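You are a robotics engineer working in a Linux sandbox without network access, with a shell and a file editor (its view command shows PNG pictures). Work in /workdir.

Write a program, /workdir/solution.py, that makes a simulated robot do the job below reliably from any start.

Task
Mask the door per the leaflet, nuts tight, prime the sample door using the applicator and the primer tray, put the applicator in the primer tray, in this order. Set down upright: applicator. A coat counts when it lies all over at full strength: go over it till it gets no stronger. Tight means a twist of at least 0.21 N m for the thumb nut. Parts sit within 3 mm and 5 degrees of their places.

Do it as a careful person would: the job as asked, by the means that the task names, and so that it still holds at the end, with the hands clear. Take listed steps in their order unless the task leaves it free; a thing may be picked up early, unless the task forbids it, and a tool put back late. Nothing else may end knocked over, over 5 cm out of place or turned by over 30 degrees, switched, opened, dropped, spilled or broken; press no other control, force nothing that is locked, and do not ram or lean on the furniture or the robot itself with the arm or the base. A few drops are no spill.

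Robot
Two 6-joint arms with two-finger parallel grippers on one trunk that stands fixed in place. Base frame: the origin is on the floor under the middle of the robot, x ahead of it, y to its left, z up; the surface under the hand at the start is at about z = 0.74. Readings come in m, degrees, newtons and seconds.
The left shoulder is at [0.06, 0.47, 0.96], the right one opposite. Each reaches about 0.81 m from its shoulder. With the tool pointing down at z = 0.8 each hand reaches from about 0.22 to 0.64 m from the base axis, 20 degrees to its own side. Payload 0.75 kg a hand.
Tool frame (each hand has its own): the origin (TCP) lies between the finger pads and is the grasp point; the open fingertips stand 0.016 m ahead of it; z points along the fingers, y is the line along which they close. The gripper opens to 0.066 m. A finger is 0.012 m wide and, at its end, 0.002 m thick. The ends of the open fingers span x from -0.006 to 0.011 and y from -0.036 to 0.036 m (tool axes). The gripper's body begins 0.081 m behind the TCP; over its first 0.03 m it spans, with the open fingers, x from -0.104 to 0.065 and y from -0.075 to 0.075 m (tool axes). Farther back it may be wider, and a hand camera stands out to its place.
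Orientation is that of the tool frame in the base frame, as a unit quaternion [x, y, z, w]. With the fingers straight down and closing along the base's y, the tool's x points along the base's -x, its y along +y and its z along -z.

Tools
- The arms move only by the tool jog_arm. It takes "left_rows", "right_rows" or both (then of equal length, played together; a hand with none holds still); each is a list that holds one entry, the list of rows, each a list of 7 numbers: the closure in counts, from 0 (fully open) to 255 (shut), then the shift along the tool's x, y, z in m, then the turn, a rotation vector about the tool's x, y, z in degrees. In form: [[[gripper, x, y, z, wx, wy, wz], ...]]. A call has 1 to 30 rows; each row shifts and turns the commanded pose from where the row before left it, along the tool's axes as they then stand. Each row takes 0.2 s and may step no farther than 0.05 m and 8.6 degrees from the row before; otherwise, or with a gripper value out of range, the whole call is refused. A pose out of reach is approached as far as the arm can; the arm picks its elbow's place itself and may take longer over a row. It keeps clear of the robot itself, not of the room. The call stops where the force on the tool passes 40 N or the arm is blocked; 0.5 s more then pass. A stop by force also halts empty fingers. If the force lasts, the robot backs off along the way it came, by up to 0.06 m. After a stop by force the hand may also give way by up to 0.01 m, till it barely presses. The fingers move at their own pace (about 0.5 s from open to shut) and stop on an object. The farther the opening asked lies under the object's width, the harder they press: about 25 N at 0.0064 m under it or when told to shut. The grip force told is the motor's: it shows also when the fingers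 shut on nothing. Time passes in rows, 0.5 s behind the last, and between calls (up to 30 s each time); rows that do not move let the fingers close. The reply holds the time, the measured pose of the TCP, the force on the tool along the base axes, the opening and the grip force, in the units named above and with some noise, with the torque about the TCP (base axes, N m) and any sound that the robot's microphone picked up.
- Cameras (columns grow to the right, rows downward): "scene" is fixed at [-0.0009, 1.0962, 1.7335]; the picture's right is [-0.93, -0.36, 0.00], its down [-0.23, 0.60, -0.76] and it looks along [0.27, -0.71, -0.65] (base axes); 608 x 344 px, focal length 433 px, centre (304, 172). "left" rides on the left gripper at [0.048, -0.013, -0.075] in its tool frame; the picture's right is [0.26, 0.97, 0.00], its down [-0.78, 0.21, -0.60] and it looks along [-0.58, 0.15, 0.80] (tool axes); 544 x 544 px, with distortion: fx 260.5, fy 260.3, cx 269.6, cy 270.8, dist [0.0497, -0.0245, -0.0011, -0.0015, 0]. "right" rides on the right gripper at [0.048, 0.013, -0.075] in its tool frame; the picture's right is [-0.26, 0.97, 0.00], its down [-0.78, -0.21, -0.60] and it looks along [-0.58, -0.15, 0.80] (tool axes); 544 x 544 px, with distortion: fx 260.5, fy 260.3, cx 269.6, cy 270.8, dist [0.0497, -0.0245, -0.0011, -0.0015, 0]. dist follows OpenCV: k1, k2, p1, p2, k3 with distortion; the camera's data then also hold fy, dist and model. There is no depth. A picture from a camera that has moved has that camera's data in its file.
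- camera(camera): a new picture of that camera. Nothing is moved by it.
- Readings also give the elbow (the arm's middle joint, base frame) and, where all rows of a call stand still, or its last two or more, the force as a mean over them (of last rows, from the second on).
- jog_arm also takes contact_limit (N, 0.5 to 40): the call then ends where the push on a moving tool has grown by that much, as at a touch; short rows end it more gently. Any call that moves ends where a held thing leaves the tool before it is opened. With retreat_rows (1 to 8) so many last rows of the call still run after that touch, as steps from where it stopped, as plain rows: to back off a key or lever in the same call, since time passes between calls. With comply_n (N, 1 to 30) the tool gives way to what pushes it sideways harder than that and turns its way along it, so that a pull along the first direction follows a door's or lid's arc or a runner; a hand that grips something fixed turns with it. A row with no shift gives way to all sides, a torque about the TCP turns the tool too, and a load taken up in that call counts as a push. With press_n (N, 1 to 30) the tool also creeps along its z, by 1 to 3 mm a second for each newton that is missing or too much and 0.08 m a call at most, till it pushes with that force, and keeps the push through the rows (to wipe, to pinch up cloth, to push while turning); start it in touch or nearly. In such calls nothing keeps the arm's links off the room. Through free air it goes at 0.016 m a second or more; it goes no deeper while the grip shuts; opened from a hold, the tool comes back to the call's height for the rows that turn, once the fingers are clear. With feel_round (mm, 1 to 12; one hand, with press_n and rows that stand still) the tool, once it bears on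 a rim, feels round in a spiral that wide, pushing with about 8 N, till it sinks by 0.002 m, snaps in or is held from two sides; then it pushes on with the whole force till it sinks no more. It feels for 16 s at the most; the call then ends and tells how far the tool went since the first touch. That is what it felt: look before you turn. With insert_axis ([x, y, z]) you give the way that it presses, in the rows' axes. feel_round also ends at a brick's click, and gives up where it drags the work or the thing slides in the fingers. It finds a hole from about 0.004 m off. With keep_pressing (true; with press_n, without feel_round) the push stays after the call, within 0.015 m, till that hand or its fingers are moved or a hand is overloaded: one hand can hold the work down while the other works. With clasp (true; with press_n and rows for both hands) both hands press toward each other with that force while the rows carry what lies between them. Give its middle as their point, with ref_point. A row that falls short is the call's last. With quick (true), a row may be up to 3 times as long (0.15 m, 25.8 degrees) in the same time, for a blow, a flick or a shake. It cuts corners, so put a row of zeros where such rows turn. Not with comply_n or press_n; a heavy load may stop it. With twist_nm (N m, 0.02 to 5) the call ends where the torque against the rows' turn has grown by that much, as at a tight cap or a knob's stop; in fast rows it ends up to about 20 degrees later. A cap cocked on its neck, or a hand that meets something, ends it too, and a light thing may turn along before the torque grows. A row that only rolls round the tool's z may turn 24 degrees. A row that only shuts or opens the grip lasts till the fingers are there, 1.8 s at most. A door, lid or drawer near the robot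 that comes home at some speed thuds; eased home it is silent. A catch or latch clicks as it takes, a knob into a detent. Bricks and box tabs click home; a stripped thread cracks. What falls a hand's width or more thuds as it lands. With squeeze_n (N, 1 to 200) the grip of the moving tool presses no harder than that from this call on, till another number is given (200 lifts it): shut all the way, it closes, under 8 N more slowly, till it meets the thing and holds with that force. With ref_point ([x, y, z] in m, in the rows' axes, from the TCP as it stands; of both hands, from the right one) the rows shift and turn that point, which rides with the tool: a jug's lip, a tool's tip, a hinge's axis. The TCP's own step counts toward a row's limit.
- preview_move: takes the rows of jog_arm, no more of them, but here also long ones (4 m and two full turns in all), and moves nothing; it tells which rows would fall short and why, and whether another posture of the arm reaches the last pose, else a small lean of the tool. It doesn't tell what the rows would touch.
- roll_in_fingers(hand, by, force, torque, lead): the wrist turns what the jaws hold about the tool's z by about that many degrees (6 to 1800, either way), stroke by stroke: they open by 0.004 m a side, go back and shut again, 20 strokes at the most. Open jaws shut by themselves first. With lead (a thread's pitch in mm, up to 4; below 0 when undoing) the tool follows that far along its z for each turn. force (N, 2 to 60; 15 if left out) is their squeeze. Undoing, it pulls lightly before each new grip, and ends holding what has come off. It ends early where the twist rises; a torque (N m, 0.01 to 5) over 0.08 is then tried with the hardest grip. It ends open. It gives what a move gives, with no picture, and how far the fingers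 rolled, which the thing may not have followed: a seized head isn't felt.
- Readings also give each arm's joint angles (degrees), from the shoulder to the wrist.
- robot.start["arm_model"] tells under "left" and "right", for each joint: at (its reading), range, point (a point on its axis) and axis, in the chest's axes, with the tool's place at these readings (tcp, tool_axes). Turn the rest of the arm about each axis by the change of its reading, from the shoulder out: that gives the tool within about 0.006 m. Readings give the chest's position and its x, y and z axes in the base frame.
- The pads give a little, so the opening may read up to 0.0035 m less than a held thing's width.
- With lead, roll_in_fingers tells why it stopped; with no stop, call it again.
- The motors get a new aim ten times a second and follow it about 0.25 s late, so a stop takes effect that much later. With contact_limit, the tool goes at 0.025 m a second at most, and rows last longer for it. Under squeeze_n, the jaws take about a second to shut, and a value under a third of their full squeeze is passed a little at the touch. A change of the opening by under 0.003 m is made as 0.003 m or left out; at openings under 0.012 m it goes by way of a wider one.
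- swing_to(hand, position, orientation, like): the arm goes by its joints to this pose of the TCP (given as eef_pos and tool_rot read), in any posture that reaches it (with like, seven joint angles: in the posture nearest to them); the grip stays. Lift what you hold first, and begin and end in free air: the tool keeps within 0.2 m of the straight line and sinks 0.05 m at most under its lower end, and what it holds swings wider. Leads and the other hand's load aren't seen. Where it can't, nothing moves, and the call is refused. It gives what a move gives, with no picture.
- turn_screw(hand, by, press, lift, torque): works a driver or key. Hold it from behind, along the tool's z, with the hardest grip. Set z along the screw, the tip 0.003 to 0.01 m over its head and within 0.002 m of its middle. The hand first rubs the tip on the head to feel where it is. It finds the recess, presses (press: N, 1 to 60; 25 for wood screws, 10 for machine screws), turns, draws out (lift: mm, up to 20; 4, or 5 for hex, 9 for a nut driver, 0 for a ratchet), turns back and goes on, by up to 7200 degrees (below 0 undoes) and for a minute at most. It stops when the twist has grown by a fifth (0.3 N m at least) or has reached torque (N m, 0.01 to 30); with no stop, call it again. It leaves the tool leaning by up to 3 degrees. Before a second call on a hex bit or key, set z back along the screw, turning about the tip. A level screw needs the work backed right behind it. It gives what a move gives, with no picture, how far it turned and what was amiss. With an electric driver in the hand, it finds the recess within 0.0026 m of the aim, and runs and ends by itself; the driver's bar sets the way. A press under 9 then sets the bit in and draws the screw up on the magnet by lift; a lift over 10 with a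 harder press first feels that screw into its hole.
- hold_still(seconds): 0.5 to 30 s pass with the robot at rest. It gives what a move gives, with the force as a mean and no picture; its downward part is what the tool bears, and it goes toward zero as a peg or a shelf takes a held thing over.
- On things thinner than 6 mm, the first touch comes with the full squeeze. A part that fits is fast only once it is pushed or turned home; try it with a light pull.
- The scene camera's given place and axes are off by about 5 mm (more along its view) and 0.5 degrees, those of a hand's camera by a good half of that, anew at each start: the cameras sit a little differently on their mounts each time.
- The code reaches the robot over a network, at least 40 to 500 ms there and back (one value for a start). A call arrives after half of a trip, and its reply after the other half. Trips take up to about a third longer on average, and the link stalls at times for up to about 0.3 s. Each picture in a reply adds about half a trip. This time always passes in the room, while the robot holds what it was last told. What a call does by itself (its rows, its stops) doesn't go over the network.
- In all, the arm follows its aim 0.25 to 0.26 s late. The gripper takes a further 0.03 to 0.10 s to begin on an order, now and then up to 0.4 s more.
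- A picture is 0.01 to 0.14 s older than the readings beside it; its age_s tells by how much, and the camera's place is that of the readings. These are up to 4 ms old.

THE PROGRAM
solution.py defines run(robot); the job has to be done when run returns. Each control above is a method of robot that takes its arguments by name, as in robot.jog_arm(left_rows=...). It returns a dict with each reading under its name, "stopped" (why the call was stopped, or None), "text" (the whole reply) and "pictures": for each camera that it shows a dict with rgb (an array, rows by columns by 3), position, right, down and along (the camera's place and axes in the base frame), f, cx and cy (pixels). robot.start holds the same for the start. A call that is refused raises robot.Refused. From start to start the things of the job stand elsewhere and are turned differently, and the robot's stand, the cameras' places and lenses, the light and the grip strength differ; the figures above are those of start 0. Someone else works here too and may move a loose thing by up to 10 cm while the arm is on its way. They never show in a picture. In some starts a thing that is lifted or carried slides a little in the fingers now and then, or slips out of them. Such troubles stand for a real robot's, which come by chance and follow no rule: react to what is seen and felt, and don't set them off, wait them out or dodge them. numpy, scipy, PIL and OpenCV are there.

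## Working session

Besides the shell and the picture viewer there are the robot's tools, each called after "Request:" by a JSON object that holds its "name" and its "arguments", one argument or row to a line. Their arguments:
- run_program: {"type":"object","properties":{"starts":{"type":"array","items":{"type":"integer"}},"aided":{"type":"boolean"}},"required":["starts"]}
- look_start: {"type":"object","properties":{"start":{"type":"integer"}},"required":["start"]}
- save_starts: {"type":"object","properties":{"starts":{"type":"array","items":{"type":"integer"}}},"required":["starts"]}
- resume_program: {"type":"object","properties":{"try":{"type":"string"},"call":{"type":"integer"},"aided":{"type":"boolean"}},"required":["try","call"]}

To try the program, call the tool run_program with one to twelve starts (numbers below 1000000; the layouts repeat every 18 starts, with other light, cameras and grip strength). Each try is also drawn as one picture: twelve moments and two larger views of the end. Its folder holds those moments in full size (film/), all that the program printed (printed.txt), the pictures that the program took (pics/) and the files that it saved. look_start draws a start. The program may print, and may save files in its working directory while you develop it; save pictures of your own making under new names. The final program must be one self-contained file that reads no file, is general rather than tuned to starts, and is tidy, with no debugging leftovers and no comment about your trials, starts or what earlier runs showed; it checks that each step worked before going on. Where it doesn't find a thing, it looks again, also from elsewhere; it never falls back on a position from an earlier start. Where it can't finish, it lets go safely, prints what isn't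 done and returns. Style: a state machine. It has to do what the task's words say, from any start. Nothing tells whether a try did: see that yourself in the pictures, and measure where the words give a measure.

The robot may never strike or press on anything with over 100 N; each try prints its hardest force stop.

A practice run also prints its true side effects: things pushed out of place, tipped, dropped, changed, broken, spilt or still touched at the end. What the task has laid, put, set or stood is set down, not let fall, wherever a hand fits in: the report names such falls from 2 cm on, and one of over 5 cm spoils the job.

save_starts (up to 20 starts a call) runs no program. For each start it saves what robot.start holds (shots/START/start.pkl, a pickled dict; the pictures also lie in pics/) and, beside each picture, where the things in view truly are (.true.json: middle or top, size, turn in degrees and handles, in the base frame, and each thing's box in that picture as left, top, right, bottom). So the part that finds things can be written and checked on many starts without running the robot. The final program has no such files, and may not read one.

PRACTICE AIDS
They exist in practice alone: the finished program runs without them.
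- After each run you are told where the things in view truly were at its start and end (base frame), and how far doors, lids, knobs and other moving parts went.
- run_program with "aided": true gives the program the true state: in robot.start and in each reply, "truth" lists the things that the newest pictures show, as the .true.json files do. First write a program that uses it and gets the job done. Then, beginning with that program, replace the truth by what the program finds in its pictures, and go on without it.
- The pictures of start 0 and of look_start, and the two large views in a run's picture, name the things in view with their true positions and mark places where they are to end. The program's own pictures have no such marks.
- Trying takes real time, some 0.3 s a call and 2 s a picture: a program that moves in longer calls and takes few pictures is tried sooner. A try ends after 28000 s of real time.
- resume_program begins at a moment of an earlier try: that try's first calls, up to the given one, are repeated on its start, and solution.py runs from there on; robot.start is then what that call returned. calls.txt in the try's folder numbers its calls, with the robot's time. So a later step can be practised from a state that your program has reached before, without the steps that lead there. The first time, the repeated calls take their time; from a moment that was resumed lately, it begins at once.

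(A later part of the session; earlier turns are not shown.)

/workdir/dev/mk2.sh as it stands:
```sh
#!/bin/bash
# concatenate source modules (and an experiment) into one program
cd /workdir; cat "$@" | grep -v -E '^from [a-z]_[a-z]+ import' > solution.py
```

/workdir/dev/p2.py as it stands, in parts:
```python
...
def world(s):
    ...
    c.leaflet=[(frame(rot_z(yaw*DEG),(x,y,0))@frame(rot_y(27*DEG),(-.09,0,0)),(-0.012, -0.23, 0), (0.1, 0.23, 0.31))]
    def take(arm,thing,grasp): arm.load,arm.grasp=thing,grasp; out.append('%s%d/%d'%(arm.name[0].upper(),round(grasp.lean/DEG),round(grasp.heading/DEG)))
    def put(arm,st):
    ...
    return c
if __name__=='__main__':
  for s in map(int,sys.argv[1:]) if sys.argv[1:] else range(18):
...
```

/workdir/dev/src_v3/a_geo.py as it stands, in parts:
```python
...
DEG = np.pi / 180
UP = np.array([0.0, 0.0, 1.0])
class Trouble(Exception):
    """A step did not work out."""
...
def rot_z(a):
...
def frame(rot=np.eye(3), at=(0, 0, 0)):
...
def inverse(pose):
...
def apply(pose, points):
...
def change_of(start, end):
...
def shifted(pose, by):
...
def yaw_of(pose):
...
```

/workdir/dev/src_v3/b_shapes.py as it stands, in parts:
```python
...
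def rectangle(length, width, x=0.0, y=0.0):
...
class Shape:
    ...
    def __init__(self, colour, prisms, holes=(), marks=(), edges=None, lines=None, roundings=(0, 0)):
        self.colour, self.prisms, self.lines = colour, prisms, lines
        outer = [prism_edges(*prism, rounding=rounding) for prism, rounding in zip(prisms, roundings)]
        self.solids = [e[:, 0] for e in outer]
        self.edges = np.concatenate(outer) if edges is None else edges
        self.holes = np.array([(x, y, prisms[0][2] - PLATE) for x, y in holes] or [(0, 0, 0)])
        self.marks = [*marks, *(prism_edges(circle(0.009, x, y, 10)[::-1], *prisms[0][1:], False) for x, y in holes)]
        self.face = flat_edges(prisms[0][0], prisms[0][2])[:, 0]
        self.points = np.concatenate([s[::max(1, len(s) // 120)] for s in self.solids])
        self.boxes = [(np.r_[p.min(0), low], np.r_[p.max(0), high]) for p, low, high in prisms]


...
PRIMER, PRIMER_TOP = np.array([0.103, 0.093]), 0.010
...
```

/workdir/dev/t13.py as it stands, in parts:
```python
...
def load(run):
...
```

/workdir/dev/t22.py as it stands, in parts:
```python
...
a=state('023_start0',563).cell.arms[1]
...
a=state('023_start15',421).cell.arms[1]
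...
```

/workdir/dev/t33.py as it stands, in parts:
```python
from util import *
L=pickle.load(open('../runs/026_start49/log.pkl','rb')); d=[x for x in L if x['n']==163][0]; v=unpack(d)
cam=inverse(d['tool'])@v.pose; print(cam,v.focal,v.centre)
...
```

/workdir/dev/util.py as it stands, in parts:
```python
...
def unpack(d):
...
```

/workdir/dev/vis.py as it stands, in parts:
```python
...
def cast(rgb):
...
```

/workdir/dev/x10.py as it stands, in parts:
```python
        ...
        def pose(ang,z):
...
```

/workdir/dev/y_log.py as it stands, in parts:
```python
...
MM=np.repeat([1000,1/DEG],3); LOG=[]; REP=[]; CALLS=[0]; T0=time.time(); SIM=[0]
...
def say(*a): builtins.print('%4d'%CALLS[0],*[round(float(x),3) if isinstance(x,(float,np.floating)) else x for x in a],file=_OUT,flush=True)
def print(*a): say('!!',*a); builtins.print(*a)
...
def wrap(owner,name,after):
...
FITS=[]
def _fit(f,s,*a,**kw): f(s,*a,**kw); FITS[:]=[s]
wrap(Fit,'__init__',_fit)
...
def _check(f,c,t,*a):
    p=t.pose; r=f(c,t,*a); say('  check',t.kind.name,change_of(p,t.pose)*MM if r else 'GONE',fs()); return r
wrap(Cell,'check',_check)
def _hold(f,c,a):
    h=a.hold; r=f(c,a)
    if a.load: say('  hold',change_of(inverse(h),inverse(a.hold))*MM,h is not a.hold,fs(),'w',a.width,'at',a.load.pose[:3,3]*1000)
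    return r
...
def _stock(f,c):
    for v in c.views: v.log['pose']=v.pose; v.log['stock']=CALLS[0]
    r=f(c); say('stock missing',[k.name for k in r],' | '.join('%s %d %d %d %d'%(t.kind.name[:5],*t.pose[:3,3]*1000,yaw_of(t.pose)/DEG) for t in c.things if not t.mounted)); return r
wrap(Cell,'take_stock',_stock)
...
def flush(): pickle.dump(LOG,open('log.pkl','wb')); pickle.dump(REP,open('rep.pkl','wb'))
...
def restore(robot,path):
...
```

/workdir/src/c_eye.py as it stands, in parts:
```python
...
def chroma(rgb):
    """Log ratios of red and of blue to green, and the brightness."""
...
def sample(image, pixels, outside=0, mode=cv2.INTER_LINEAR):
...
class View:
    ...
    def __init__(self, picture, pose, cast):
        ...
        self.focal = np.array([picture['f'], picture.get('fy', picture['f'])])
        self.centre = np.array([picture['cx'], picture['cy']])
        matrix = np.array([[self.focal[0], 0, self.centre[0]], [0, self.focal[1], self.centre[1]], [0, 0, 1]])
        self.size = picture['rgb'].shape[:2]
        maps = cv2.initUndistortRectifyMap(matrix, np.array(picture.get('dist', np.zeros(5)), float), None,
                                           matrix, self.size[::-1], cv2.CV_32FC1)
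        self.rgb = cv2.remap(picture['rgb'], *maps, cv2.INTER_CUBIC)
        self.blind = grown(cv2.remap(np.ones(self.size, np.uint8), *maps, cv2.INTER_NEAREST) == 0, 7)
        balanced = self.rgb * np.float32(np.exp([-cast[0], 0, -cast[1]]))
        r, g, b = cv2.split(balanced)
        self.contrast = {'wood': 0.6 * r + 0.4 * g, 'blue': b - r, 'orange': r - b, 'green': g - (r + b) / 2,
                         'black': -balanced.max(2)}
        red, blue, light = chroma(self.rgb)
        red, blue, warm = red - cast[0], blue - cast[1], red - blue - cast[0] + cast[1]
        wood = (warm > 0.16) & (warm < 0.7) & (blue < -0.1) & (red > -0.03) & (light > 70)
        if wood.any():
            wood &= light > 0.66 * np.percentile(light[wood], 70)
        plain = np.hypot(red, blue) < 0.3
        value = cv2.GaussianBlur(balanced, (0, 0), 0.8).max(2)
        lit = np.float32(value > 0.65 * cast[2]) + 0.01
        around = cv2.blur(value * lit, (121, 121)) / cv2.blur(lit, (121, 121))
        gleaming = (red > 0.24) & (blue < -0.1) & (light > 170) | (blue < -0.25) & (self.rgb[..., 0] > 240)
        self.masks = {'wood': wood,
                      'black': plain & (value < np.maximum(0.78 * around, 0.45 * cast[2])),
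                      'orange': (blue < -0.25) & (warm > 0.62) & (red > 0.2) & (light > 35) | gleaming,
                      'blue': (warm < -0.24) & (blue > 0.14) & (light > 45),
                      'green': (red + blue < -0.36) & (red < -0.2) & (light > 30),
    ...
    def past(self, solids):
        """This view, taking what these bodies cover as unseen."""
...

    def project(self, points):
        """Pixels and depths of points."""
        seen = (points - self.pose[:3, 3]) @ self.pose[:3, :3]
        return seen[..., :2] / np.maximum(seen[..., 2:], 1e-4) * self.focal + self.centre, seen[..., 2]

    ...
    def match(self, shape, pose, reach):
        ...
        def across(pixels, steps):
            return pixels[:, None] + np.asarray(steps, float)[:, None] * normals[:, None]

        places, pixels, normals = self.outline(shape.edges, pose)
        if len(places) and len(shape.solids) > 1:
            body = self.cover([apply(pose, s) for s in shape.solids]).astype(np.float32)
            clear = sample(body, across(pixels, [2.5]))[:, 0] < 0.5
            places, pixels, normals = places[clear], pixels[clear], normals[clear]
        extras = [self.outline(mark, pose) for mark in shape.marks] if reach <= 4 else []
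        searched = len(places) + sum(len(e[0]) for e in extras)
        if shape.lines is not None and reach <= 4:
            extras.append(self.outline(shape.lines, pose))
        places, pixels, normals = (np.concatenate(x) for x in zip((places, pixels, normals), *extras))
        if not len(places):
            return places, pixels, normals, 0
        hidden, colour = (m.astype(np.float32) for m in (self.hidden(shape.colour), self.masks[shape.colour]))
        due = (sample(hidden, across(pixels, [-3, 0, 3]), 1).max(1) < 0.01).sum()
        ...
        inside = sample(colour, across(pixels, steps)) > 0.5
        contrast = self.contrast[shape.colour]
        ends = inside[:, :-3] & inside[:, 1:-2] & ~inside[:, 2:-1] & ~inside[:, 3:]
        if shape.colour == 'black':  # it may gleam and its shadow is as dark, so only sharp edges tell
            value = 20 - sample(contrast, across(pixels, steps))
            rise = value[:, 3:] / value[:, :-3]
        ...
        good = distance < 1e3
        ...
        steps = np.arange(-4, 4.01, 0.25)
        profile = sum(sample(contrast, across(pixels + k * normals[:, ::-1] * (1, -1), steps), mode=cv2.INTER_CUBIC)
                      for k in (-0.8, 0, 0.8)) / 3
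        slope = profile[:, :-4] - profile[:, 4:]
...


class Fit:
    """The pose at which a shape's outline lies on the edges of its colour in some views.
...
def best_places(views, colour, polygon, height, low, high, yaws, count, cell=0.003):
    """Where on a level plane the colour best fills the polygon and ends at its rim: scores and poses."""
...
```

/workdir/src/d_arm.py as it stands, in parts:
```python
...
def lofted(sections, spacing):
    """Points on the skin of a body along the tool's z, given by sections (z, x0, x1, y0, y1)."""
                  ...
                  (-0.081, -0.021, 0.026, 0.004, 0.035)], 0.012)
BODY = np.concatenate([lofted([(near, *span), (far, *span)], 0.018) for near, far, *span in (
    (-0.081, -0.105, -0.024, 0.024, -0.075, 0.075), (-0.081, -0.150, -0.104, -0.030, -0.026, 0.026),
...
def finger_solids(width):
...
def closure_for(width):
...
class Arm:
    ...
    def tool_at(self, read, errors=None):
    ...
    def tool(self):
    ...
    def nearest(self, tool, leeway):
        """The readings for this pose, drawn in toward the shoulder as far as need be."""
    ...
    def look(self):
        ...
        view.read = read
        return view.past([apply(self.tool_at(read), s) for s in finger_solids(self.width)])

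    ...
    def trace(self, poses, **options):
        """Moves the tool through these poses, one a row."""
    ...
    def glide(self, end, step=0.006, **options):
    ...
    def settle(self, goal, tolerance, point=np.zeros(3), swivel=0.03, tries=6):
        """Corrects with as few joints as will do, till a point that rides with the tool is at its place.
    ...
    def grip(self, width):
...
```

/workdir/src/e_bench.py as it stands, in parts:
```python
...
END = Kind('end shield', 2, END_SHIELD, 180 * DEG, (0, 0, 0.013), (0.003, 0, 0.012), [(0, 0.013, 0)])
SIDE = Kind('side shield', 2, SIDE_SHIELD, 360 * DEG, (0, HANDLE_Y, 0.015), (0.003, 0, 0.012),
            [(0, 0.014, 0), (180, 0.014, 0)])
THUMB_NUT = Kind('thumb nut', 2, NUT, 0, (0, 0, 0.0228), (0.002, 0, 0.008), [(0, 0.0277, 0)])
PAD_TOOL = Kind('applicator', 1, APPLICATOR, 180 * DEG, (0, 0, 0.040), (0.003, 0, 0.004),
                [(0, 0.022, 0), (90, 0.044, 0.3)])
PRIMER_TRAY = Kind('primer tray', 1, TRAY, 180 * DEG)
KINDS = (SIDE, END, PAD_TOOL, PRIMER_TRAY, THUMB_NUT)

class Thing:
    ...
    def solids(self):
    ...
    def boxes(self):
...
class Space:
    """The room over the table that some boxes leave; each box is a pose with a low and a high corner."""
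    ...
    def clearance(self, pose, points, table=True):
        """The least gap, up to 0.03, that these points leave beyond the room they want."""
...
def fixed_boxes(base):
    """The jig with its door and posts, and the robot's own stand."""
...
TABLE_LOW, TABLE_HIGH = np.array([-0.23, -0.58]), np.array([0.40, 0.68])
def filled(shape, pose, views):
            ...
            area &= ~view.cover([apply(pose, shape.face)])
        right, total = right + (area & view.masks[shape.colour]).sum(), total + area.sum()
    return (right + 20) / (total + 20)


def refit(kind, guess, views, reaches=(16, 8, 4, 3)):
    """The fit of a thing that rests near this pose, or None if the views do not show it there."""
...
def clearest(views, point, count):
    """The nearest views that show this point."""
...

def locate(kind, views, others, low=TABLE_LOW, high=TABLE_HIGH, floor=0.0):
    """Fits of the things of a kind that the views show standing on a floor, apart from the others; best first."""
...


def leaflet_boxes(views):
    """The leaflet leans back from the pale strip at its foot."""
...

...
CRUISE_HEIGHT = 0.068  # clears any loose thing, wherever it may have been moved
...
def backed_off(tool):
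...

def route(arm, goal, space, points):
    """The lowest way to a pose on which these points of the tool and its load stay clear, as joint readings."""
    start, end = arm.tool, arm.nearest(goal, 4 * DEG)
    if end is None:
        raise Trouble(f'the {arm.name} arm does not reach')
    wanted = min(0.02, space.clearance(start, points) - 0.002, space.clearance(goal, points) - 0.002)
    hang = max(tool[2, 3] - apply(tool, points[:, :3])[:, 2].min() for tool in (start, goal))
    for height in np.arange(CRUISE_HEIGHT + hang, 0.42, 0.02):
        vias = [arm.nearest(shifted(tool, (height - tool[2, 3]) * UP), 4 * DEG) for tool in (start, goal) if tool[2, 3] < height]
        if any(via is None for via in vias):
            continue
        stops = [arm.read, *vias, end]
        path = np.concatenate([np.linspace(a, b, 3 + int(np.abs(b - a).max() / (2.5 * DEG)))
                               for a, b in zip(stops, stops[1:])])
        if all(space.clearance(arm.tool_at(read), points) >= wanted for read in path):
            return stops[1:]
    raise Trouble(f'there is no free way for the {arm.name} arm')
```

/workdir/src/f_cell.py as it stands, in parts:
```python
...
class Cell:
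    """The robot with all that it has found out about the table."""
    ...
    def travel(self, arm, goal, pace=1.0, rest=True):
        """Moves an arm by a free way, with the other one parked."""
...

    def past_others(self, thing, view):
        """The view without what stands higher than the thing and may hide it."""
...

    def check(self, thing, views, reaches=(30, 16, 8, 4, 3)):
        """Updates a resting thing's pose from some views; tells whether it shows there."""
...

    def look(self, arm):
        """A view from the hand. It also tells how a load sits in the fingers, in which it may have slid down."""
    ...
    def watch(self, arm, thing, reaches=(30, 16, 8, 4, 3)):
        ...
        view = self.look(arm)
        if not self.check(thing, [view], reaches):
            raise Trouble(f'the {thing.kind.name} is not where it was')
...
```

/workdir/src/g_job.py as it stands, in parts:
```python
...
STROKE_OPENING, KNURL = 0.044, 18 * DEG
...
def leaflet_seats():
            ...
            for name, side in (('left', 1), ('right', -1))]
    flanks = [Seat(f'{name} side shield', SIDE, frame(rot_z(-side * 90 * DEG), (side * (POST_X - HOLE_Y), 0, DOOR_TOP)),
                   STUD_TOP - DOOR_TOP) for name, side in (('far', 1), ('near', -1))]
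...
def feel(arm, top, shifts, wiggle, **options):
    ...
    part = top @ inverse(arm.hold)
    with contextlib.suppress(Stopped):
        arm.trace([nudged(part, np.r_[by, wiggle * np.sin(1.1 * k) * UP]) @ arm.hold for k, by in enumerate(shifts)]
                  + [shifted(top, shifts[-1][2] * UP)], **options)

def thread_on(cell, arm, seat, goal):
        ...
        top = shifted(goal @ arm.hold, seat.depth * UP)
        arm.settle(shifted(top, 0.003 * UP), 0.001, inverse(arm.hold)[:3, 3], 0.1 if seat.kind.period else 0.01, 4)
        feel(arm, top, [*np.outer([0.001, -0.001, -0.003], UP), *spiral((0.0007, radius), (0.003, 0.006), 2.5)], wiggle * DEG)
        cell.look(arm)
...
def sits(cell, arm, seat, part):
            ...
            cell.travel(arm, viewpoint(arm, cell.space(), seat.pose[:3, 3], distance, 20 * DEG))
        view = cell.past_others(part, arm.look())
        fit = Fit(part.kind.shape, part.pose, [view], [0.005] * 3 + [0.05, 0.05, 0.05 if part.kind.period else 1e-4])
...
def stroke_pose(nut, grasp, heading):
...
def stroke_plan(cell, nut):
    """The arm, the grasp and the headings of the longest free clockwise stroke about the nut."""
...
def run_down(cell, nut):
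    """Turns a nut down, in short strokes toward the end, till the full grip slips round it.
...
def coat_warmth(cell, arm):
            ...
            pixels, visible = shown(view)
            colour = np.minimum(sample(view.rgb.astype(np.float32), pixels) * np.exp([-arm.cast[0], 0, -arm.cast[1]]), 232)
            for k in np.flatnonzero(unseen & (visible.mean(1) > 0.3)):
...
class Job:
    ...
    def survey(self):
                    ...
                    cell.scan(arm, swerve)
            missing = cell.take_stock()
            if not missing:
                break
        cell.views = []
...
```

```bash
cd /workdir; cat > dev/ed.py <<'E'
def sub(path, old, new, n=1):
    s=open(path).read(); assert s.count(old)>=1,(path,old)
    if n==1: assert s.count(old)==1,(path,old,s.count(old))
    open(path,'w').write(s.replace(old,new))
def between(path,start,end,new):
    s=open(path).read(); assert s.count(start)==1,(path,start,s.count(start)); a=s.index(start); b=s.index(end,a) if end else len(s)
    open(path,'w').write(s[:a]+new+s[b:])
A,B,C,D,E,F,G=['/workdir/src/%s.py'%n for n in 'a_geo b_shapes c_eye d_arm e_bench f_cell g_job'.split()]
Y='/workdir/dev/y_log.py'
E
cd dev; python3 - <<'EOF'
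from ed import *
# ---- leaner views
between(C,"        balanced = self.rgb * np.float32","        red, blue, light = chroma(self.rgb)\n        red, blue, warm","""        self.balance = np.float32(np.exp([-cast[0], 0, -cast[1]]))
""")
sub(C,"value = cv2.GaussianBlur(balanced, (0, 0), 0.8).max(2)","value = cv2.GaussianBlur(self.rgb * self.balance, (0, 0), 0.8).max(2)")
sub(C,'''    def project(self, points):''','''    def contrast(self, colour, pixels):
        """Is greater at pixels of this colour than at those round it."""
        r, g, b = np.moveaxis(sample(self.rgb, pixels, mode=cv2.INTER_CUBIC) * self.balance, -1, 0)
        return {'wood': 0.6 * r + 0.4 * g, 'blue': b - r, 'orange': r - b, 'green': g - (r + b) / 2,
                'black': -np.max([r, g, b], 0)}[colour]

    def project(self, points):''')
sub(C,"        contrast = self.contrast[shape.colour]\n","")
sub(C,"value = 20 - sample(contrast, across(pixels, steps))","value = 20 - self.contrast('black', across(pixels, steps))")
sub(C,'''        profile = sum(sample(contrast, across(pixels + k * normals[:, ::-1] * (1, -1), steps), mode=cv2.INTER_CUBIC)
''','''        profile = sum(self.contrast(shape.colour, across(pixels + k * normals[:, ::-1] * (1, -1), steps))
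''')
sub(C,"for mark in shape.marks] if reach <= 4 else []","for mark in shape.marks] if reach <= shape.detail else []")
sub(B,'''        self.colour, self.prisms, self.lines = colour, prisms, lines
''','''        self.colour, self.prisms, self.lines = colour, prisms, lines
        self.detail = 8 if holes else 4  # how many pixels off the marks may be sought
''')
sub(G,"np.minimum(sample(view.rgb.astype(np.float32), pixels) * np.exp([-arm.cast[0], 0, -arm.cast[1]]), 232)","np.minimum(sample(view.rgb, pixels) * view.balance, 232)")
# ---- the rail
sub(D,'''BODY = np.concatenate(''','''RAIL = lofted([(-0.064, -0.03, -0.02, -0.08, 0.08), (-0.1, -0.03, -0.02, -0.08, 0.08)], 0.02)
BODY = np.concatenate(''')
sub(D,"for s in finger_solids(self.width)])","for s in finger_solids(self.width) + [RAIL]])")
# ---- gleam
sub(E,'''        right, total = right + (area & view.masks[shape.colour]).sum(), total + area.sum()
''','''        if shape.colour == 'orange':  # where it gleams, it looks like wood or paler
            area &= view.masks['orange'] | ~view.masks['wood'] & (view.rgb[..., 0] < 245)
        right, total = right + (area & view.masks[shape.colour]).sum(), total + area.sum()
''')
between(E,"def locate(kind","def leaflet_boxes",'''def likely_places(kind, views, low, high, floor):
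    """Poses at which the views may show a thing of this kind standing on a floor."""
    colour, (polygon, _, level) = kind.shape.colour, kind.shape.prisms[0]
    turns = np.arange(0, max(kind.period - DEG, DEG), 180 * DEG)
    if kind is PRIMER_TRAY:
        colour, polygon, level, turns = 'pale', rectangle(0.096, 0.086), PRIMER_TOP, (0, 90 * DEG)
    yaws, count = (np.arange(0, 180, 4) * DEG, 5) if kind.period else ([0.0], 16)
    return [place @ frame(rot_z(turn), floor * UP) for score, place in
            best_places(views, colour, polygon, floor + level, low, high, yaws, count) if score > 0.25 for turn in turns]


''')
between(E,"def route(arm",None,'''def route(arm, goal, space, points):
    """The lowest way to a pose on which these points of the tool and its load stay clear, as joint readings.

    Next to a tight start or goal it may be as tight as there.
    """
    def between(first, last):
        return [arm.tool_at(read) for read in np.linspace(first, last, 3 + int(np.abs(last - first).max() / (2.5 * DEG)))]

    def lowest(tool):
        return apply(tool, points[:, :3])[:, 2].min()

    def clear(tool, widening):
        wanted = [gap + widening * max(0, np.linalg.norm((tool - end)[:2, 3]) - 0.03) for end, gap in ends]
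        return space.clearance(tool, points) >= min(0.02, *wanted)

    ends, last = [(tool, space.clearance(tool, points) - 0.002) for tool in (arm.tool, goal)], arm.nearest(goal, 4 * DEG)
    if last is None:
        raise Trouble(f'the {arm.name} arm does not reach')
    hang = max(end[2, 3] - lowest(end) for end, _ in ends)
    for widening, height in itertools.product((0.2, 0.05, 0), np.arange(CRUISE_HEIGHT + hang, 0.42, 0.012)):
        up, over = (arm.nearest(shifted(end, (height - end[2, 3]) * UP), 4 * DEG) if end[2, 3] < height else read
                    for (end, _), read in zip(ends, (arm.read, last)))
        if up is not None and over is not None and min(map(lowest, between(up, over))) > CRUISE_HEIGHT - 0.006:
            legs = [(a, b) for a, b in itertools.pairwise([arm.read, up, over, last]) if a is not b]
            if all(clear(tool, widening) for leg in legs for tool in between(*leg)):
                return [stop for _, stop in legs]
    raise Trouble(f'there is no free way for the {arm.name} arm')
''')
between(F,"    def check(self, thing","    def look(self, arm)",'''    def locate(self, kind, views, guesses, *without):
        """The sound fits of things of a kind near these poses, apart from one another and the rest; best first."""
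        space, middle, fits = self.space(*without), np.array([[0, 0, kind.shape.prisms[0][2] - 0.001, 0]]), []
        for guess in guesses:
            near = [self.past_others(guess, view, *without) for view in clearest(views, apply(guess, middle[0, :3]), 5)]
            fit = refit(kind, guess, near) if near and space.clearance(guess, middle, False) > 0 else None
            if fit and np.linalg.norm((fit.pose - guess)[:3, 3]) < 0.025:
                fits.append(fit)
        for fit in sorted(fits, key=lambda fit: -fit.share * fit.fill):
            if space.clearance(fit.pose, middle, False) > 0:
                space = Space(space.boxes + Thing(kind, fit.pose).boxes())
                yield fit

    def take_stock(self):
        """Renews the list of loose things from the views; tells whether all have been found."""
        before, self.things = self.things, [thing for thing in self.things if thing.mounted]
        for kind in KINDS:
            guesses = [thing.pose for thing in before if thing.kind is kind and not thing.mounted]
            wanted = kind.count - sum(thing.kind is kind for thing in self.things)
            if wanted:
                fits = self.locate(kind, self.views, guesses + likely_places(kind, self.views, TABLE_LOW, TABLE_HIGH, 0))
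                self.things += [Thing(kind, fit.pose) for fit in list(fits)[:wanted]]
        return len(self.things) == sum(kind.count for kind in KINDS)

    def check(self, thing, view, reaches):
        """Updates a resting thing's pose from a view; tells whether it shows there, and no better elsewhere."""
        fit = refit(thing.kind, thing.pose, [self.past_others(thing.pose, view, thing)], reaches)
        if fit and fit.share * fit.fill < 0.65:
            middle, floor = thing.pose[:2, 3], thing.pose[2, 3]
            guesses = likely_places(thing.kind, [view], middle - 0.25, middle + 0.25, floor)
            for rival in self.locate(thing.kind, [view], guesses, thing):
                if rival.count > 1.2 * fit.count and np.linalg.norm((rival.pose - fit.pose)[:3, 3]) > 0.01:
                    return False
        if fit:
            thing.pose = fit.pose
        return fit is not None

''')
between(F,"    def past_others(self","    def locate(self",'''    def past_others(self, pose, view, *without):
        """The view without the things that stand higher than this pose and may hide it."""
        return view.past([solid for thing in self.things if thing not in without and thing.pose[2, 3] > pose[2, 3] + 0.004
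                          for solid in thing.solids()])

''')
sub(F,"self.check(thing, [view], reaches)","self.check(thing, view, reaches)")
sub(G,"cell.past_others(part, arm.look())","cell.past_others(part.pose, arm.look(), part)")
sub(G,'''            missing = cell.take_stock()
            if not missing:
                break''','''            if cell.take_stock():
                break''')
sub(G,'''        arm.settle(shifted(top, 0.003 * UP), 0.001, inverse(arm.hold)[:3, 3], 0.1 if seat.kind.period else 0.01, 4)
''','''        with contextlib.suppress(Stopped):
            arm.settle(shifted(top, 0.003 * UP), 0.001, inverse(arm.hold)[:3, 3], 0.1 if seat.kind.period else 0.01, 4)
''')
sub(Y,"f(s,*a,**kw); FITS[:]=[s]","f(s,*a,**kw); FITS[:]=[s]; ALL.append(s)")
sub(Y,"FITS=[]","FITS=[]; ALL=[]")
sub(Y,"p=t.pose; r=f(c,t,*a); say(","p=t.pose; ALL.clear(); r=f(c,t,*a); FITS[:]=ALL[:1]; say(")
sub(Y,"h=a.hold; r=f(c,a)\n","h=a.hold; ALL.clear(); r=f(c,a); FITS[:]=sorted(ALL,key=lambda x:-x.count)[:1]\n")
sub(Y,"say('stock missing',[k.name for k in r],","say('stock complete',r,")
EOF
grep -n "contrast\|locate\|take_stock" /workdir/src/*.py | cut -c1-150; ls; cat t22.py t24.py | head -60
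```

```text
/workdir/src/c_eye.py:79:    def contrast(self, colour, pixels):
/workdir/src/c_eye.py:137:            value = 20 - self.contrast('black', across(pixels, steps))
/workdir/src/c_eye.py:147:        profile = sum(self.contrast(shape.colour, across(pixels + k * normals[:, ::-1] * (1, -1), steps))
/workdir/src/f_cell.py:125:    def locate(self, kind, views, guesses, *without):
/workdir/src/f_cell.py:138:    def take_stock(self):
/workdir/src/f_cell.py:145:                fits = self.locate(kind, self.views, guesses + likely_places(kind, self.views, TABLE_LOW, TABLE_HIGH, 0))
/workdir/src/f_cell.py:155:            for rival in self.locate(thing.kind, [view], guesses, thing):
/workdir/src/g_job.py:324:            if cell.take_stock():
base.py
cal.pkl
cam.pkl
e2.py
e3.py
e4.py
ed.py
kin.py
lay.py
m1.py
m10.py
m11.py
m12.py
m13.py
m14.py
m15.py
m2.py
m3.py
m4.py
m5.py
m6.py
m7.py
m8.py
m9.py
mk.sh
mk2.sh
off.py
p1.py
p2.py
p3.py
plot.py
show.sh
src_v1
src_v2
src_v3
t1.py
t10.py
t11.py
t12.py
t13.py
t14.py
t15.py
t16.py
t17.py
t18.py
t19.py
t2.py
t20.py
t21.py
t22.py
t23.py
t24.py
t25.py
t26.py
t27.py
t28.py
t29.py
t3.py
t30.py
t31.py
t32.py
t33.py
t4.py
t5.py
t6.py
t7.py
t8.py
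t9.py
util.py
vis.py
x1.py
x10.py
x11.py
x12.py
x13.py
x14.py
x2.py
x3.py
x4.py
x5.py
x6.py
x7.py
x8.py
x9.py
x_cal.py
x_coat.py
x_log.py
y_log.py
from off import *
S=[]
a=state('023_start0',563).cell.arms[1]
for n in (606,608): S.append((raw('023_start0',f'{n}_right',a,.066),frame(rot_z(-83*DEG),(-.159,-.029,0))))
a=state('023_start15',421).cell.arms[1]
names=sorted(glob.glob('../runs/023_start15/pics/*.png'))
for f,w in zip(names[-8:-6],(.066,.044)): S.append((raw('023_start15',f.split('/')[-1][:-4],a,w),frame(rot_z(-86*DEG),(-.075,-.489,0))))
for run in ('016','017','018'):
    for d in pickle.load(open(glob.glob(f'../runs/{run}*/log.pkl')[0],'rb')):
        if not d['load'] and np.linalg.norm(d['tool'][:3,3]-(-.075,-.488,.04))<.1: S.append((unpack(d),frame(rot_z(-86*DEG),(-.075,-.488,0))))
print(len(S))
def trial(top=.058,r=.004,r0=.0015,lo=.010,hi=.017,L=.044,W=.022,pl=.060,pw=.040,c=.002,verbose=False):
    sh=Shape('green',[(rounded(pl,pw,c),lo,hi),(rounded(L,W,max(r,.001)),hi,top)],roundings=(r0,r)); out=[]
    for v,g in S:
        f=Fit(sh,g,[v],[.02,.02,.005,5*DEG,5*DEG,.2],(16,8,4,3)); f=Fit(sh,f.pose,[v],[.02,.02,.005,5*DEG,5*DEG,.2],(4,3))
        m=f.misfit(v,v.match(sh,f.pose,3))[0]
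        out.append((np.degrees(np.arccos(f.pose[2,2])),f.pose[2,3]*1000,f.share,np.mean(np.minimum(np.abs(m),2))))
    out=np.array(out); return out
import itertools
res=[]
for hi,r0,c,r,top in itertools.product((.0155,.016,.0165),(.001,.0015,.002,.0025),(.002,.003),(.004,.005),(.058,)):
    o=trial(hi=hi,r0=r0,c=c,r=r,top=top); res.append((o[:,3].mean(),hi,r0,c,r,top,o))
for x in sorted(res,key=lambda x:x[0])[:8]: o=x[-1]; print(np.array(x[1:-1])*1000,'tilt',o[:,0].round(1),'z',o[:,1].round(1),'share',o[:,2].mean().round(3),'res',o[:,3].mean().round(3))
from off import *
run=sys.argv[1]; st=int(sys.argv[2]); job=state(run,st); arms={a.name:a for a in job.cell.arms}
L=pickle.load(open(f'../runs/{run}/log.pkl','rb')); R={r['n']:r for r in pickle.load(open(f'../runs/{run}/rep.pkl','rb'))}
for d in L:
    if d['n']-1 in R and d['n']>int(sys.argv[3]) and d['n']<int(sys.argv[4]):
        a=arms[d['arm']]; a.note(R[d['n']-1]); print(d['n'],d['arm'],d['load'],change_of(a.tool,d['tool'])*MM)
```

```bash
cd /workdir/dev; cat off.py; cat > t34.py <<'E'
from util import *
from g_job import *
import re
np.set_printoptions(precision=1)
K={k.name:k for k in KINDS}; MM=np.repeat([1000,1/DEG],3)
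def un(d): return unpack(d).past([apply(d['tool'],RAIL)])
def cell():
    c=Cell.__new__(Cell); c.base=inverse(frame(at=(.45,.1,.74))); c.fixed=fixed_boxes(c.base)[:2]; c.leaflet=[(np.eye(4),(0.33,-0.32,0),(0.4,0.35,0.12))]; c.things=[]; return c
if __name__=='__main__':
  for run in sys.argv[1:]:
    for f in sorted(glob.glob(f'../runs/{run}*/log.pkl')):
        L=pickle.load(open(f,'rb')); txt=open(f[:-7]+'out.txt').read(); print(f); c=cell()
        for n in sorted({d['stock'] for d in L if 'stock' in d}):
            c.views=[un(d) for d in L if d.get('stock')==n]; t0=time.time(); c.leaflet=leaflet_boxes(c.views) if n<70 else c.leaflet
            ok=c.take_stock()
            print(n,ok,'%.0fs'%(time.time()-t0),' | '.join('%s %d %d %d %d'%(t.kind.name[:5],*t.pose[:3,3]*1000,yaw_of(t.pose)/DEG) for t in c.things))
            print('     old  ',re.search(r'%d stock \w+ \S+ (.*)'%n,txt).group(1))
E
time python3 t34.py 026_start20 026_start49 026_start23 026_start30; cat > t35.py <<'E'
from t34 import *
L=pickle.load(open('../runs/026_start49/log.pkl','rb'))
for d in L:
    if d['load']=='side shield' and d['n']<160:
        v=un(d); tool=d['tool']; g=tool@inverse(d['hold'])
        f=Fit(SIDE.shape,g,[v],[0.004, 0.001, 0.004, 1 * DEG, 4 * DEG, 1 * DEG],axes=tool[:3,:3]); print(d['n'],f.count,round(f.share,2),change_of(g,f.pose)*MM)
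    if d['n'] in(163,187,211):
        v=un(d); f=refit(SIDE,frame(rot_z(-90*DEG),(0,.004,.048)),[v],(30,16,8,4,3)); print(d['n'],f and (f.count,f.share,f.fill,f.pose[:3,3]*1000))
    if 110<d['n']<119:
        v=un(d); g=frame(rot_z(-34*DEG),(-.0409,.4739,-.001)); f=refit(SIDE,g,[v],(30,16,8,4,3)); print(d['n'],f and (f.count,f.share,f.fill,change_of(g,f.pose)*MM))
L=pickle.load(open('../runs/026_start36/log.pkl','rb'))
for d in L:
    if d['n'] in(126,):
        v=un(d); f=refit(SIDE,frame(rot_z(-90*DEG),(0,.002,.048)),[v],(30,16,8,4,3)); print(d['n'],f and (f.count,f.share,f.fill,f.pose[:3,3]*1000))
E
python3 t35.py; sed -n '/109 take/,/119/p' ../runs/026_start49/out.txt
```

```text
"""offline access to a run: state files and raw pictures"""
from util import *
from g_job import *
import json,g_job
from PIL import Image
KN={k.name:k for k in KINDS}; MM=np.repeat([1000,1/DEG],3)
class NoRobot:
    Refused=KeyError
def state(run,n):
    class Un(pickle.Unpickler):
        def persistent_load(s,p): return {'robot':lambda:NoRobot(),'kind':lambda:KN[p[1]],'grasp':lambda:KN[p[1]].grasps[p[2]],'state':lambda:State[p[1]],'class':lambda:getattr(g_job,p[1]),'reply':lambda:p[1]}[p[0]]()
    return Un(open(glob.glob(f'/workdir/runs/{run}*/state_{n:04d}.pkl')[0],'rb')).load()
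def raw(run,name,arm,width):
    f=glob.glob(f'/workdir/runs/{run}*/pics/{name}.png')[0]; p=json.load(open(f[:-3]+'json')); p['rgb']=np.array(Image.open(f).convert('RGB'))
    read=backward(inverse(arm.root)@shifted(camera_pose(p),-arm.camera_offset)@inverse(arm.mount)); v=View(p,arm.camera_at(read),arm.cast); v.read=read; v.tool=arm.tool_at(read)
    return v.past([apply(v.tool,s) for s in finger_solids(width)])
def draw(v,items,size=520,label=''):
    im=v.rgb[:,:,::-1].copy()
    for P,col in items:
        if P.shape[1]==3: px,dep=v.project(P); px=px[(dep>.01)&(np.abs(px).max(1)<2000)]
        else: px=P
        for p in px: cv2.circle(im,(int(p[0]*4),int(p[1]*4)),4,col,-1,cv2.LINE_AA,2)
    im=cv2.resize(im[::-1,::-1],(size,size),interpolation=cv2.INTER_AREA); cv2.putText(im,str(label),(5,18),0,.6,(0,255,255)); return im
../runs/026_start20/log.pkl
64 True 13s side  -11 495 -2 29 | side  -9 290 -3 -1 | end s -46 -186 0 10 | end s 31 190 0 178 | appli -115 -303 0 23 | prime 89 -316 -1 89 | thumb -10 -434 0 0 | thumb 272 -301 0 0
     old   side  -11 495 -2 29 | side  -9 290 -3 -1 | end s -46 -186 0 10 | end s 31 190 0 178 | appli -115 -303 0 23 | prime 90 -316 -1 90 | thumb -10 -434 0 0 | thumb 272 -301 0 0
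92 True 10s side  -10 289 -2 0 | side  -11 494 -2 29 | end s -39 180 0 -1 | end s -47 -186 0 10 | appli -115 -302 0 23 | prime 90 -315 -2 89 | thumb -10 -433 0 0 | thumb 272 -300 0 0
     old   side  -11 494 -2 29 | side  -10 289 -2 0 | end s -47 -186 -1 10 | end s 24 178 0 -1 | appli -115 -302 0 23 | prime 90 -316 -2 90 | thumb -10 -433 0 0 | thumb 272 -300 0 0
121 True 10s side  -10 289 -1 0 | side  -10 290 -2 0 | end s -47 -186 0 10 | end s -39 180 0 -1 | appli -114 -302 0 23 | prime 90 -314 -2 89 | thumb -10 -433 0 0 | thumb 272 -300 0 0
     old   side  -11 494 -2 29 | side  -10 290 -2 0 | end s -47 -186 -1 10 | end s 12 178 0 -1 | appli -114 -302 0 23 | prime 90 -316 -1 90 | thumb -10 -433 0 0 | thumb 272 -300 0 0
150 True 10s side  -10 289 -2 0 | side  -11 494 -2 29 | end s -48 -186 0 10 | end s -39 180 0 -1 | appli -115 -302 0 23 | prime 90 -314 -2 89 | thumb -10 -433 0 0 | thumb 272 -300 0 0
     old   side  -11 494 -2 29 | side  -10 289 -2 0 | end s -48 -186 -1 10 | end s -7 179 0 -1 | appli -115 -302 0 23 | prime 90 -316 -2 90 | thumb -10 -433 0 0 | thumb 272 -300 0 0
../runs/026_start49/log.pkl
64 True 12s side  -30 300 -1 -1 | side  -40 473 0 -34 | end s -10 192 0 170 | end s -17 -213 0 173 | appli 99 -396 0 135 | prime -37 -442 -1 104 | thumb 89 -291 0 0 | thumb -175 -405 1 0
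     old   side  -30 300 -1 -1 | side  -40 473 0 -34 | end s -10 192 0 170 | end s -17 -213 0 173 | appli 99 -396 0 135 | prime -37 -443 -1 104 | thumb 89 -291 0 0 | thumb -175 -405 1 0
184 False 9s side  -30 299 0 -1 | appli 99 -396 0 135 | prime -35 -441 -7 105 | thumb -175 -405 2 0 | thumb 89 -291 0 0
     old   side  -30 299 0 -1 | side  0 4 47 -89 | appli 99 -396 0 135 | prime -35 -441 -7 105 | thumb 89 -291 0 0 | thumb -175 -405 2 0
208 False 10s side  -31 299 0 -1 | appli 99 -396 0 135 | prime -36 -443 -2 105 | thumb -175 -405 2 0 | thumb 89 -291 0 0
     old   side  -30 299 0 -1 | side  0 4 47 -90 | appli 99 -396 0 135 | prime -36 -443 -2 105 | thumb 89 -291 0 0 | thumb -175 -405 2 0
../runs/026_start23/log.pkl
64 True 13s side  99 438 0 10 | side  20 286 -1 -3 | end s 16 -234 0 22 | end s 7 196 0 0 | appli -154 -174 1 98 | prime -23 -469 0 37 | thumb 11 -347 0 0 | thumb -142 -428 0 0
     old   side  99 438 0 10 | side  20 286 0 -3 | end s 16 -234 0 22 | end s 7 196 0 0 | appli -154 -174 1 98 | prime -23 -469 0 37 | thumb 11 -347 0 0 | thumb -142 -428 0 0
../runs/026_start30/log.pkl
64 True 13s side  51 475 0 49 | side  33 285 0 3 | end s 3 -223 0 0 | end s 13 188 0 175 | appli -92 -335 0 38 | prime -13 -444 0 90 | thumb -170 -94 0 0 | thumb -118 -152 0 0
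     old   side  51 475 0 49 | side  32 285 0 3 | end s 3 -223 0 0 | end s 13 188 0 175 | appli -92 -335 0 38 | prime -13 -444 0 90 | thumb -170 -94 0 0 | thumb -118 -152 0 0
113 (173, np.float64(0.9774011299435028), np.float64(0.9953754966456068), array([-0.3, -0.5,  1.7,  0.2,  0.1, -0.1]))
115 (92, np.float64(0.9787234042553191), np.float64(0.9991272748082866), array([ 1.1, -1.5,  1.9,  0.1,  0.1, -0.1]))
119 79 0.98 [-3.9  2.2  0.   0.1 -0.1 -0.1]
122 67 0.79 [ 0.  -0.   0.1 -0.  -0.  -0.1]
124 67 0.79 [-0.  0.  0. -0.  0.  0.]
127 61 0.72 [ 0.4  0.   0.6  0.2 -0.1  0.2]
129 55 0.65 [ 0.   0.   0.   0.1 -0.  -0. ]
132 59 0.7 [ 0.3  0.   0.5 -0.1 -0.   0.2]
134 61 0.73 [ 0.   0.   0.   0.2 -0.  -0. ]
138 59 0.71 [-0. -0.  0.  0.  0. -0.]
140 60 0.72 [ 0.  0.  0.  0. -0. -0.]
143 62 0.75 [ 0.   0.   0.1  0.1 -0.  -0. ]
145 61 0.73 [-0. -0. -0. -0.  0. -0.]
151 62 0.74 [-0. -0. -0.  0.  0. -0.]
153 58 0.7 [-0.   0.   0.1 -0.1  0.   0. ]
155 62 0.75 [-0.  -0.  -0.1  0.   0.   0. ]
157 55 0.66 [-0.  -0.  -0.1 -0.   0.  -0. ]
159 56 0.67 [-0.  -0.   0.1 -0.1  0.   0. ]
163 (100, np.float64(0.6622516556291391), np.float64(0.9830063672345551), array([ 0.7,  4.7, 49.3]))
187 (71, np.float64(0.41040462427745666), np.float64(0.9935184374178856), array([ 0.3,  8. , 50.1]))
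211 (88, np.float64(0.5086705202312138), np.float64(0.9925899649205786), array([-0. ,  7.7, 49.8]))
126 (88, np.float64(0.5906040268456376), np.float64(0.9934939005317485), array([-0.4,  4.3, 49.5]))
 109 take side shield left lean -35 head 180 at [-40.89 473.92  -0.99] -34
 113   check side shield [-0.32 -0.5   1.65 -0.54  0.57  0.06] 171 0.96 0.99
 115   check side shield [ 3.6  -2.6   0.1  -0.06  0.04  0.03] 103 0.94 1.00
 119   hold [1.79 0.34 1.21 0.05 0.03 0.12] True 80 0.89 -1.00 w 0.013 at [-37.39 468.93  29.07]
real	1m51.936s
user	1m49.601s
sys	0m3.412s
```

```bash
cd /workdir/dev; python3 - <<'EOF'
from ed import *
sub(F,"space.clearance(guess, middle, False) > 0 else None","space.clearance(guess, middle, False) > 0 else None")
sub(F,"np.array([[0, 0, kind.shape.prisms[0][2] - 0.001, 0]]), []","np.array([[0, 0, kind.shape.prisms[0][2], 0.004]]), []")
sub(E,"KINDS = (SIDE, END, PAD_TOOL, PRIMER_TRAY, THUMB_NUT)","KINDS = (SIDE, END, PRIMER_TRAY, PAD_TOOL, THUMB_NUT)")
sub('/workdir/dev/p2.py',"arm.load,arm.grasp=thing,grasp;","arm.load,arm.grasp,arm.hold=thing,grasp,grasp.tool;")
EOF
python3 t34.py 026_start20; grep -n "== \|strokes" ../runs/026_start42/out.txt | tail -12; cat ../shots/0/pics/000_left.true.json | head -30; cat x14.py | head -20
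```

```text
../runs/026_start20/log.pkl
64 True 17s side  -11 495 -2 29 | side  -9 290 -3 -1 | end s -46 -186 0 10 | end s 31 190 0 178 | prime 89 -316 -1 89 | appli -115 -303 0 23 | thumb -10 -434 0 0 | thumb 272 -301 0 0
     old   side  -11 495 -2 29 | side  -9 290 -3 -1 | end s -46 -186 0 10 | end s 31 190 0 178 | appli -115 -303 0 23 | prime 90 -316 -1 90 | thumb -10 -434 0 0 | thumb 272 -301 0 0
92 True 14s side  -10 289 -2 0 | side  -11 494 -2 29 | end s -39 180 0 -1 | end s -47 -186 0 10 | prime 90 -315 -2 89 | appli -115 -302 0 23 | thumb -10 -433 0 0 | thumb 272 -300 0 0
     old   side  -11 494 -2 29 | side  -10 289 -2 0 | end s -47 -186 -1 10 | end s 24 178 0 -1 | appli -115 -302 0 23 | prime 90 -316 -2 90 | thumb -10 -433 0 0 | thumb 272 -300 0 0
121 True 12s side  -10 289 -1 0 | side  -11 494 -2 29 | end s -47 -186 0 10 | end s -39 180 0 -1 | prime 90 -314 -2 89 | appli -114 -302 0 23 | thumb -10 -433 0 0 | thumb 272 -300 0 0
     old   side  -11 494 -2 29 | side  -10 290 -2 0 | end s -47 -186 -1 10 | end s 12 178 0 -1 | appli -114 -302 0 23 | prime 90 -316 -1 90 | thumb -10 -433 0 0 | thumb 272 -300 0 0
150 True 14s side  -10 289 -2 0 | side  -11 494 -2 29 | end s -48 -186 0 10 | end s -39 180 0 -1 | prime 90 -314 -2 89 | appli -115 -302 0 23 | thumb -10 -433 0 0 | thumb 272 -300 0 0
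     old   side  -11 494 -2 29 | side  -10 289 -2 0 | end s -48 -186 -1 10 | end s -7 179 0 -1 | appli -115 -302 0 23 | prime 90 -316 -2 90 | thumb -10 -433 0 0 | thumb 272 -300 0 0
77: 204 == MOUNT real 1387 cpu 107 sim 548
90: 228 == MOUNT real 1452 cpu 112 sim 622
102: 249 == TIGHTEN real 1510 cpu 117 sim 682
103: 249   strokes right 42 87 -3
157: 422 == TIGHTEN real 1937 cpu 130 sim 1161
158: 422   strokes left 0 45 -165
179: 498 == DIP real 2155 cpu 137 sim 1436
192: 520 == WIPE real 2200 cpu 140 sim 1490
204: 538 == WIPE real 2250 cpu 142 sim 1548
215: 554 == STOW real 2292 cpu 143 sim 1597
225: 565 == FINISH real 2313 cpu 144 sim 1621
226: 566 == END real 2315 cpu 145 sim 1626
{"time_s": 0.0, "things": [{"name": "end shield", "centre": [0.543, 0.163, 0.75], "size": [0.05, 0.244, 0.021], "yaw": -96.0, "tilt": 0, "foot_top_z": [0.74, 0.761], "box": [269, 216, 365, 334]}, {"name": "side shield", "centre": [0.487, 0.269, 0.751], "size": [0.25, 0.077, 0.022], "yaw": 2.0, "tilt": 0, "foot_top_z": [0.74, 0.762], "box": [331, 195, 456, 329]}, {"name": "end shield", "centre": [0.571, -0.238, 0.75], "size": [0.05, 0.244, 0.021], "yaw": 97.0, "tilt": 0, "foot_top_z": [0.74, 0.761], "box": [-1, 142, 61, 214]}, {"name": "side shield", "centre": [0.445, 0.459, 0.751], "size": [0.25, 0.077, 0.022], "yaw": 103.0, "tilt": 0, "foot_top_z": [0.74, 0.762], "box": [424, 258, 562, 306]}, {"name": "thumb nut", "centre": [0.608, -0.453, 0.754], "size": [0.028, 0.028, 0.028], "yaw": -11.0, "tilt": 0, "foot_top_z": [0.74, 0.768]}, {"name": "thumb nut", "centre": [0.522, -0.396, 0.754], "size": [0.028, 0.028, 0.028], "yaw": -41.0, "tilt": 0, "foot_top_z": [0.74, 0.768]}, {"name": "applicator", "centre": [0.334, -0.049, 0.769], "size": [0.06, 0.04, 0.058], "yaw": 97.0, "tilt": 0, "foot_top_z":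 [0.74, 0.798], "box": [170, 69, 234, 125]}, {"name": "sample door", "centre": [0.495, -0.02, 0.761], "size": [0.24, 0.18, 0.018], "yaw": -90.0, "tilt": 0, "foot_top_z": [0.752, 0.77], "box": [109, 141, 308, 305]}, {"name": "primer tray", "centre": [0.356, -0.283, 0.749], "size": [0.11, 0.1, 0.018], "yaw": 86.0, "tilt": 0, "foot_top_z": [0.74, 0.758], "box": [-24, -14, 38, 115]}, {"name": "mask tray", "top": [0.356, -0.283, 0.744], "size": [0.104, 0.094], "yaw": 86.0}]}from x_coat import *
def run(robot):
    c=restore(robot,'020_start15/state_d.pkl'); L,R=c.arms; a=R
    try:
        t=a.load; k=3
        def at(p,dz): return shifted(p@a.hold,dz*UP)
        def P(x,y): return frame(rot_z(k*np.pi/2),(x,y,PANEL_TOP))
        def F(): return a.reply.get('right_mean force',a.reply['right_contact_force'])
        def T():
            u=[u for u in c.robot.camera(camera='right')['truth'] if u['name']=='applicator']
            return ((np.array(u[0]['centre'])-(.395,.08,.74))*1000,u[0]['tilt'],u[0]['foot_top_z']) if u else None
        def B(): return apply(a.tool@inverse(a.hold),(0,0,.029))*1000
        def see(tag):
            a.glide(at(P(0,-.26),.13),.025,free=False); v=a.look(); v=v.past(t.solids(a.tool@inverse(a.hold))); print(tag); print(cells(v)); print(); print(cells(L.look()))
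        def wipe(pts,dz=-.006):
            a.glide(at(P(*pts[0]),.05),.025); a.glide(at(P(*pts[0]),dz),.006,free=False,rest=False)
            a.trace([p for s,e in zip(pts,pts[1:]) for p in line(at(P(*s),dz),at(P(*e),dz),.008)],free=False); print('  end',B(),T(),F())
            a.glide(at(P(*pts[-1]),.05),free=False,rest=False)
        c.travel(L,viewpoint(L,c.space(),np.array([0,0.0,.027]),.3,25*DEG,0))
        c.travel(a,at(P(0,-.26),.13)); see('fresh')
```

```bash
cd /workdir; cat > dev/x15.py <<'E'
from y_log import *
def run(robot):
    job=restore(robot,'026_start42/state_0249.pkl'); c=job.cell
    acc={}
    def truth(a,n):
        p=apply(inverse(c.base),n.pose[:3,3])
        u=[u for u in c.robot.camera(camera=a.name)['truth'] if u['name']=='thumb nut' and np.linalg.norm(np.array(u['centre'][:2])-p[:2])<.03]
        if not u: return None
        y=u[0]['yaw']; last,tot=acc.get(n,(y,0)); d=(last-y+30)%360-30; acc[n]=(y,tot+d); return 'yaw %d step %d total %d z %s'%(y,d,tot+d,u[0]['foot_top_z'])
    def _st(f,a,n,g,h,goal):
        if n not in acc: say('   first',truth(a,n))
        r=f(a,n,g,h,goal); say('      TRUE',truth(a,n)); return r
    wrap(G,'stroke',_st)
    try:
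        far,near=[s.part for s in job.seats[4:]]
        say('far',run_down(c,far))
        allg=THUMB_NUT.grasps; THUMB_NUT.grasps=[g for g in allg if abs(g.lean)>40*DEG]
        say('near tilted',run_down(c,near)); THUMB_NUT.grasps=allg
        arm,grasp,headings=stroke_plan(c,near); m=np.mean(headings)
        arm.closure=closure_for(STROKE_OPENING); c.travel(arm,backed_off(stroke_pose(near,grasp,m))); arm.glide(stroke_pose(near,grasp,m))
        arm.settle(stroke_pose(near,grasp,m),0.001,THUMB_NUT.pad,0.005,4); arm.grip(0)
        def tw(): ax=arm.tool[:3,2]; return round(np.dot(arm.reply[arm.name+'_ft_torque'],ax)/ax[2],3)
        for k in list(range(1,21))+list(range(19,-16,-1)):
            arm.trace([stroke_pose(near,grasp,m-k*2*DEG)],free=False,rest=False); say('step',k*2,tw(),truth(arm,near))
    finally: flush()
E
dev/mk2.sh src/[a-g]_*.py dev/y_log.py dev/x15.py
```

```text
(no output)
```

Request:
{"name": "resume_program", "arguments": {
  "try": "026_start42",
  "call": 249,
  "aided": true
}}

```text
start 42: the program ran to its end; ended at 1306 s after 374 calls; force stops 1, the hardest at 40 N; side effects: mask nut0 is still touched; picture: runs/027_start42/film.png
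truly, at the start (base frame, m): end shield middle [0.433, 0.186, 0.75], turned -90.0 degrees; side shield middle [0.416, 0.311, 0.751], turned -164.0 degrees; end shield middle [0.489, -0.215, 0.75], turned -92.0 degrees; side shield middle [0.457, 0.487, 0.751], turned -23.0 degrees; thumb nut middle [0.275, -0.035, 0.754], turned -79.0 degrees; thumb nut middle [0.319, -0.178, 0.754], turned 54.0 degrees; applicator middle [0.372, -0.415, 0.769], turned 8.0 degrees; sample door middle [0.445, -0.02, 0.761], turned -90.0 degrees; primer tray middle [0.742, -0.313, 0.749], turned -95.0 degrees; mask tray top [0.742, -0.313, 0.744], turned -95.0 degrees; leaflet middle [0.71, 0.089, 0.873], turned -81.0 degrees
truly, at the end (base frame, m): end shield middle [0.445, 0.079, 0.781], turned -90.0 degrees; side shield middle [0.529, -0.021, 0.781], turned -90.0 degrees; end shield middle [0.444, -0.121, 0.781], turned -90.0 degrees; side shield middle [0.362, -0.021, 0.781], turned 90.0 degrees; thumb nut middle [0.337, -0.02, 0.79], turned 162.0 degrees; thumb nut middle [0.553, -0.02, 0.79], turned -46.0 degrees; applicator middle [0.372, -0.415, 0.769], turned 8.0 degrees; sample door middle [0.445, -0.02, 0.761], turned -90.0 degrees; primer tray middle [0.742, -0.313, 0.749], turned -95.0 degrees; mask tray top [0.742, -0.313, 0.744], turned -95.0 degrees; leaflet middle [0.71, 0.089, 0.873], turned -81.0 degrees
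```

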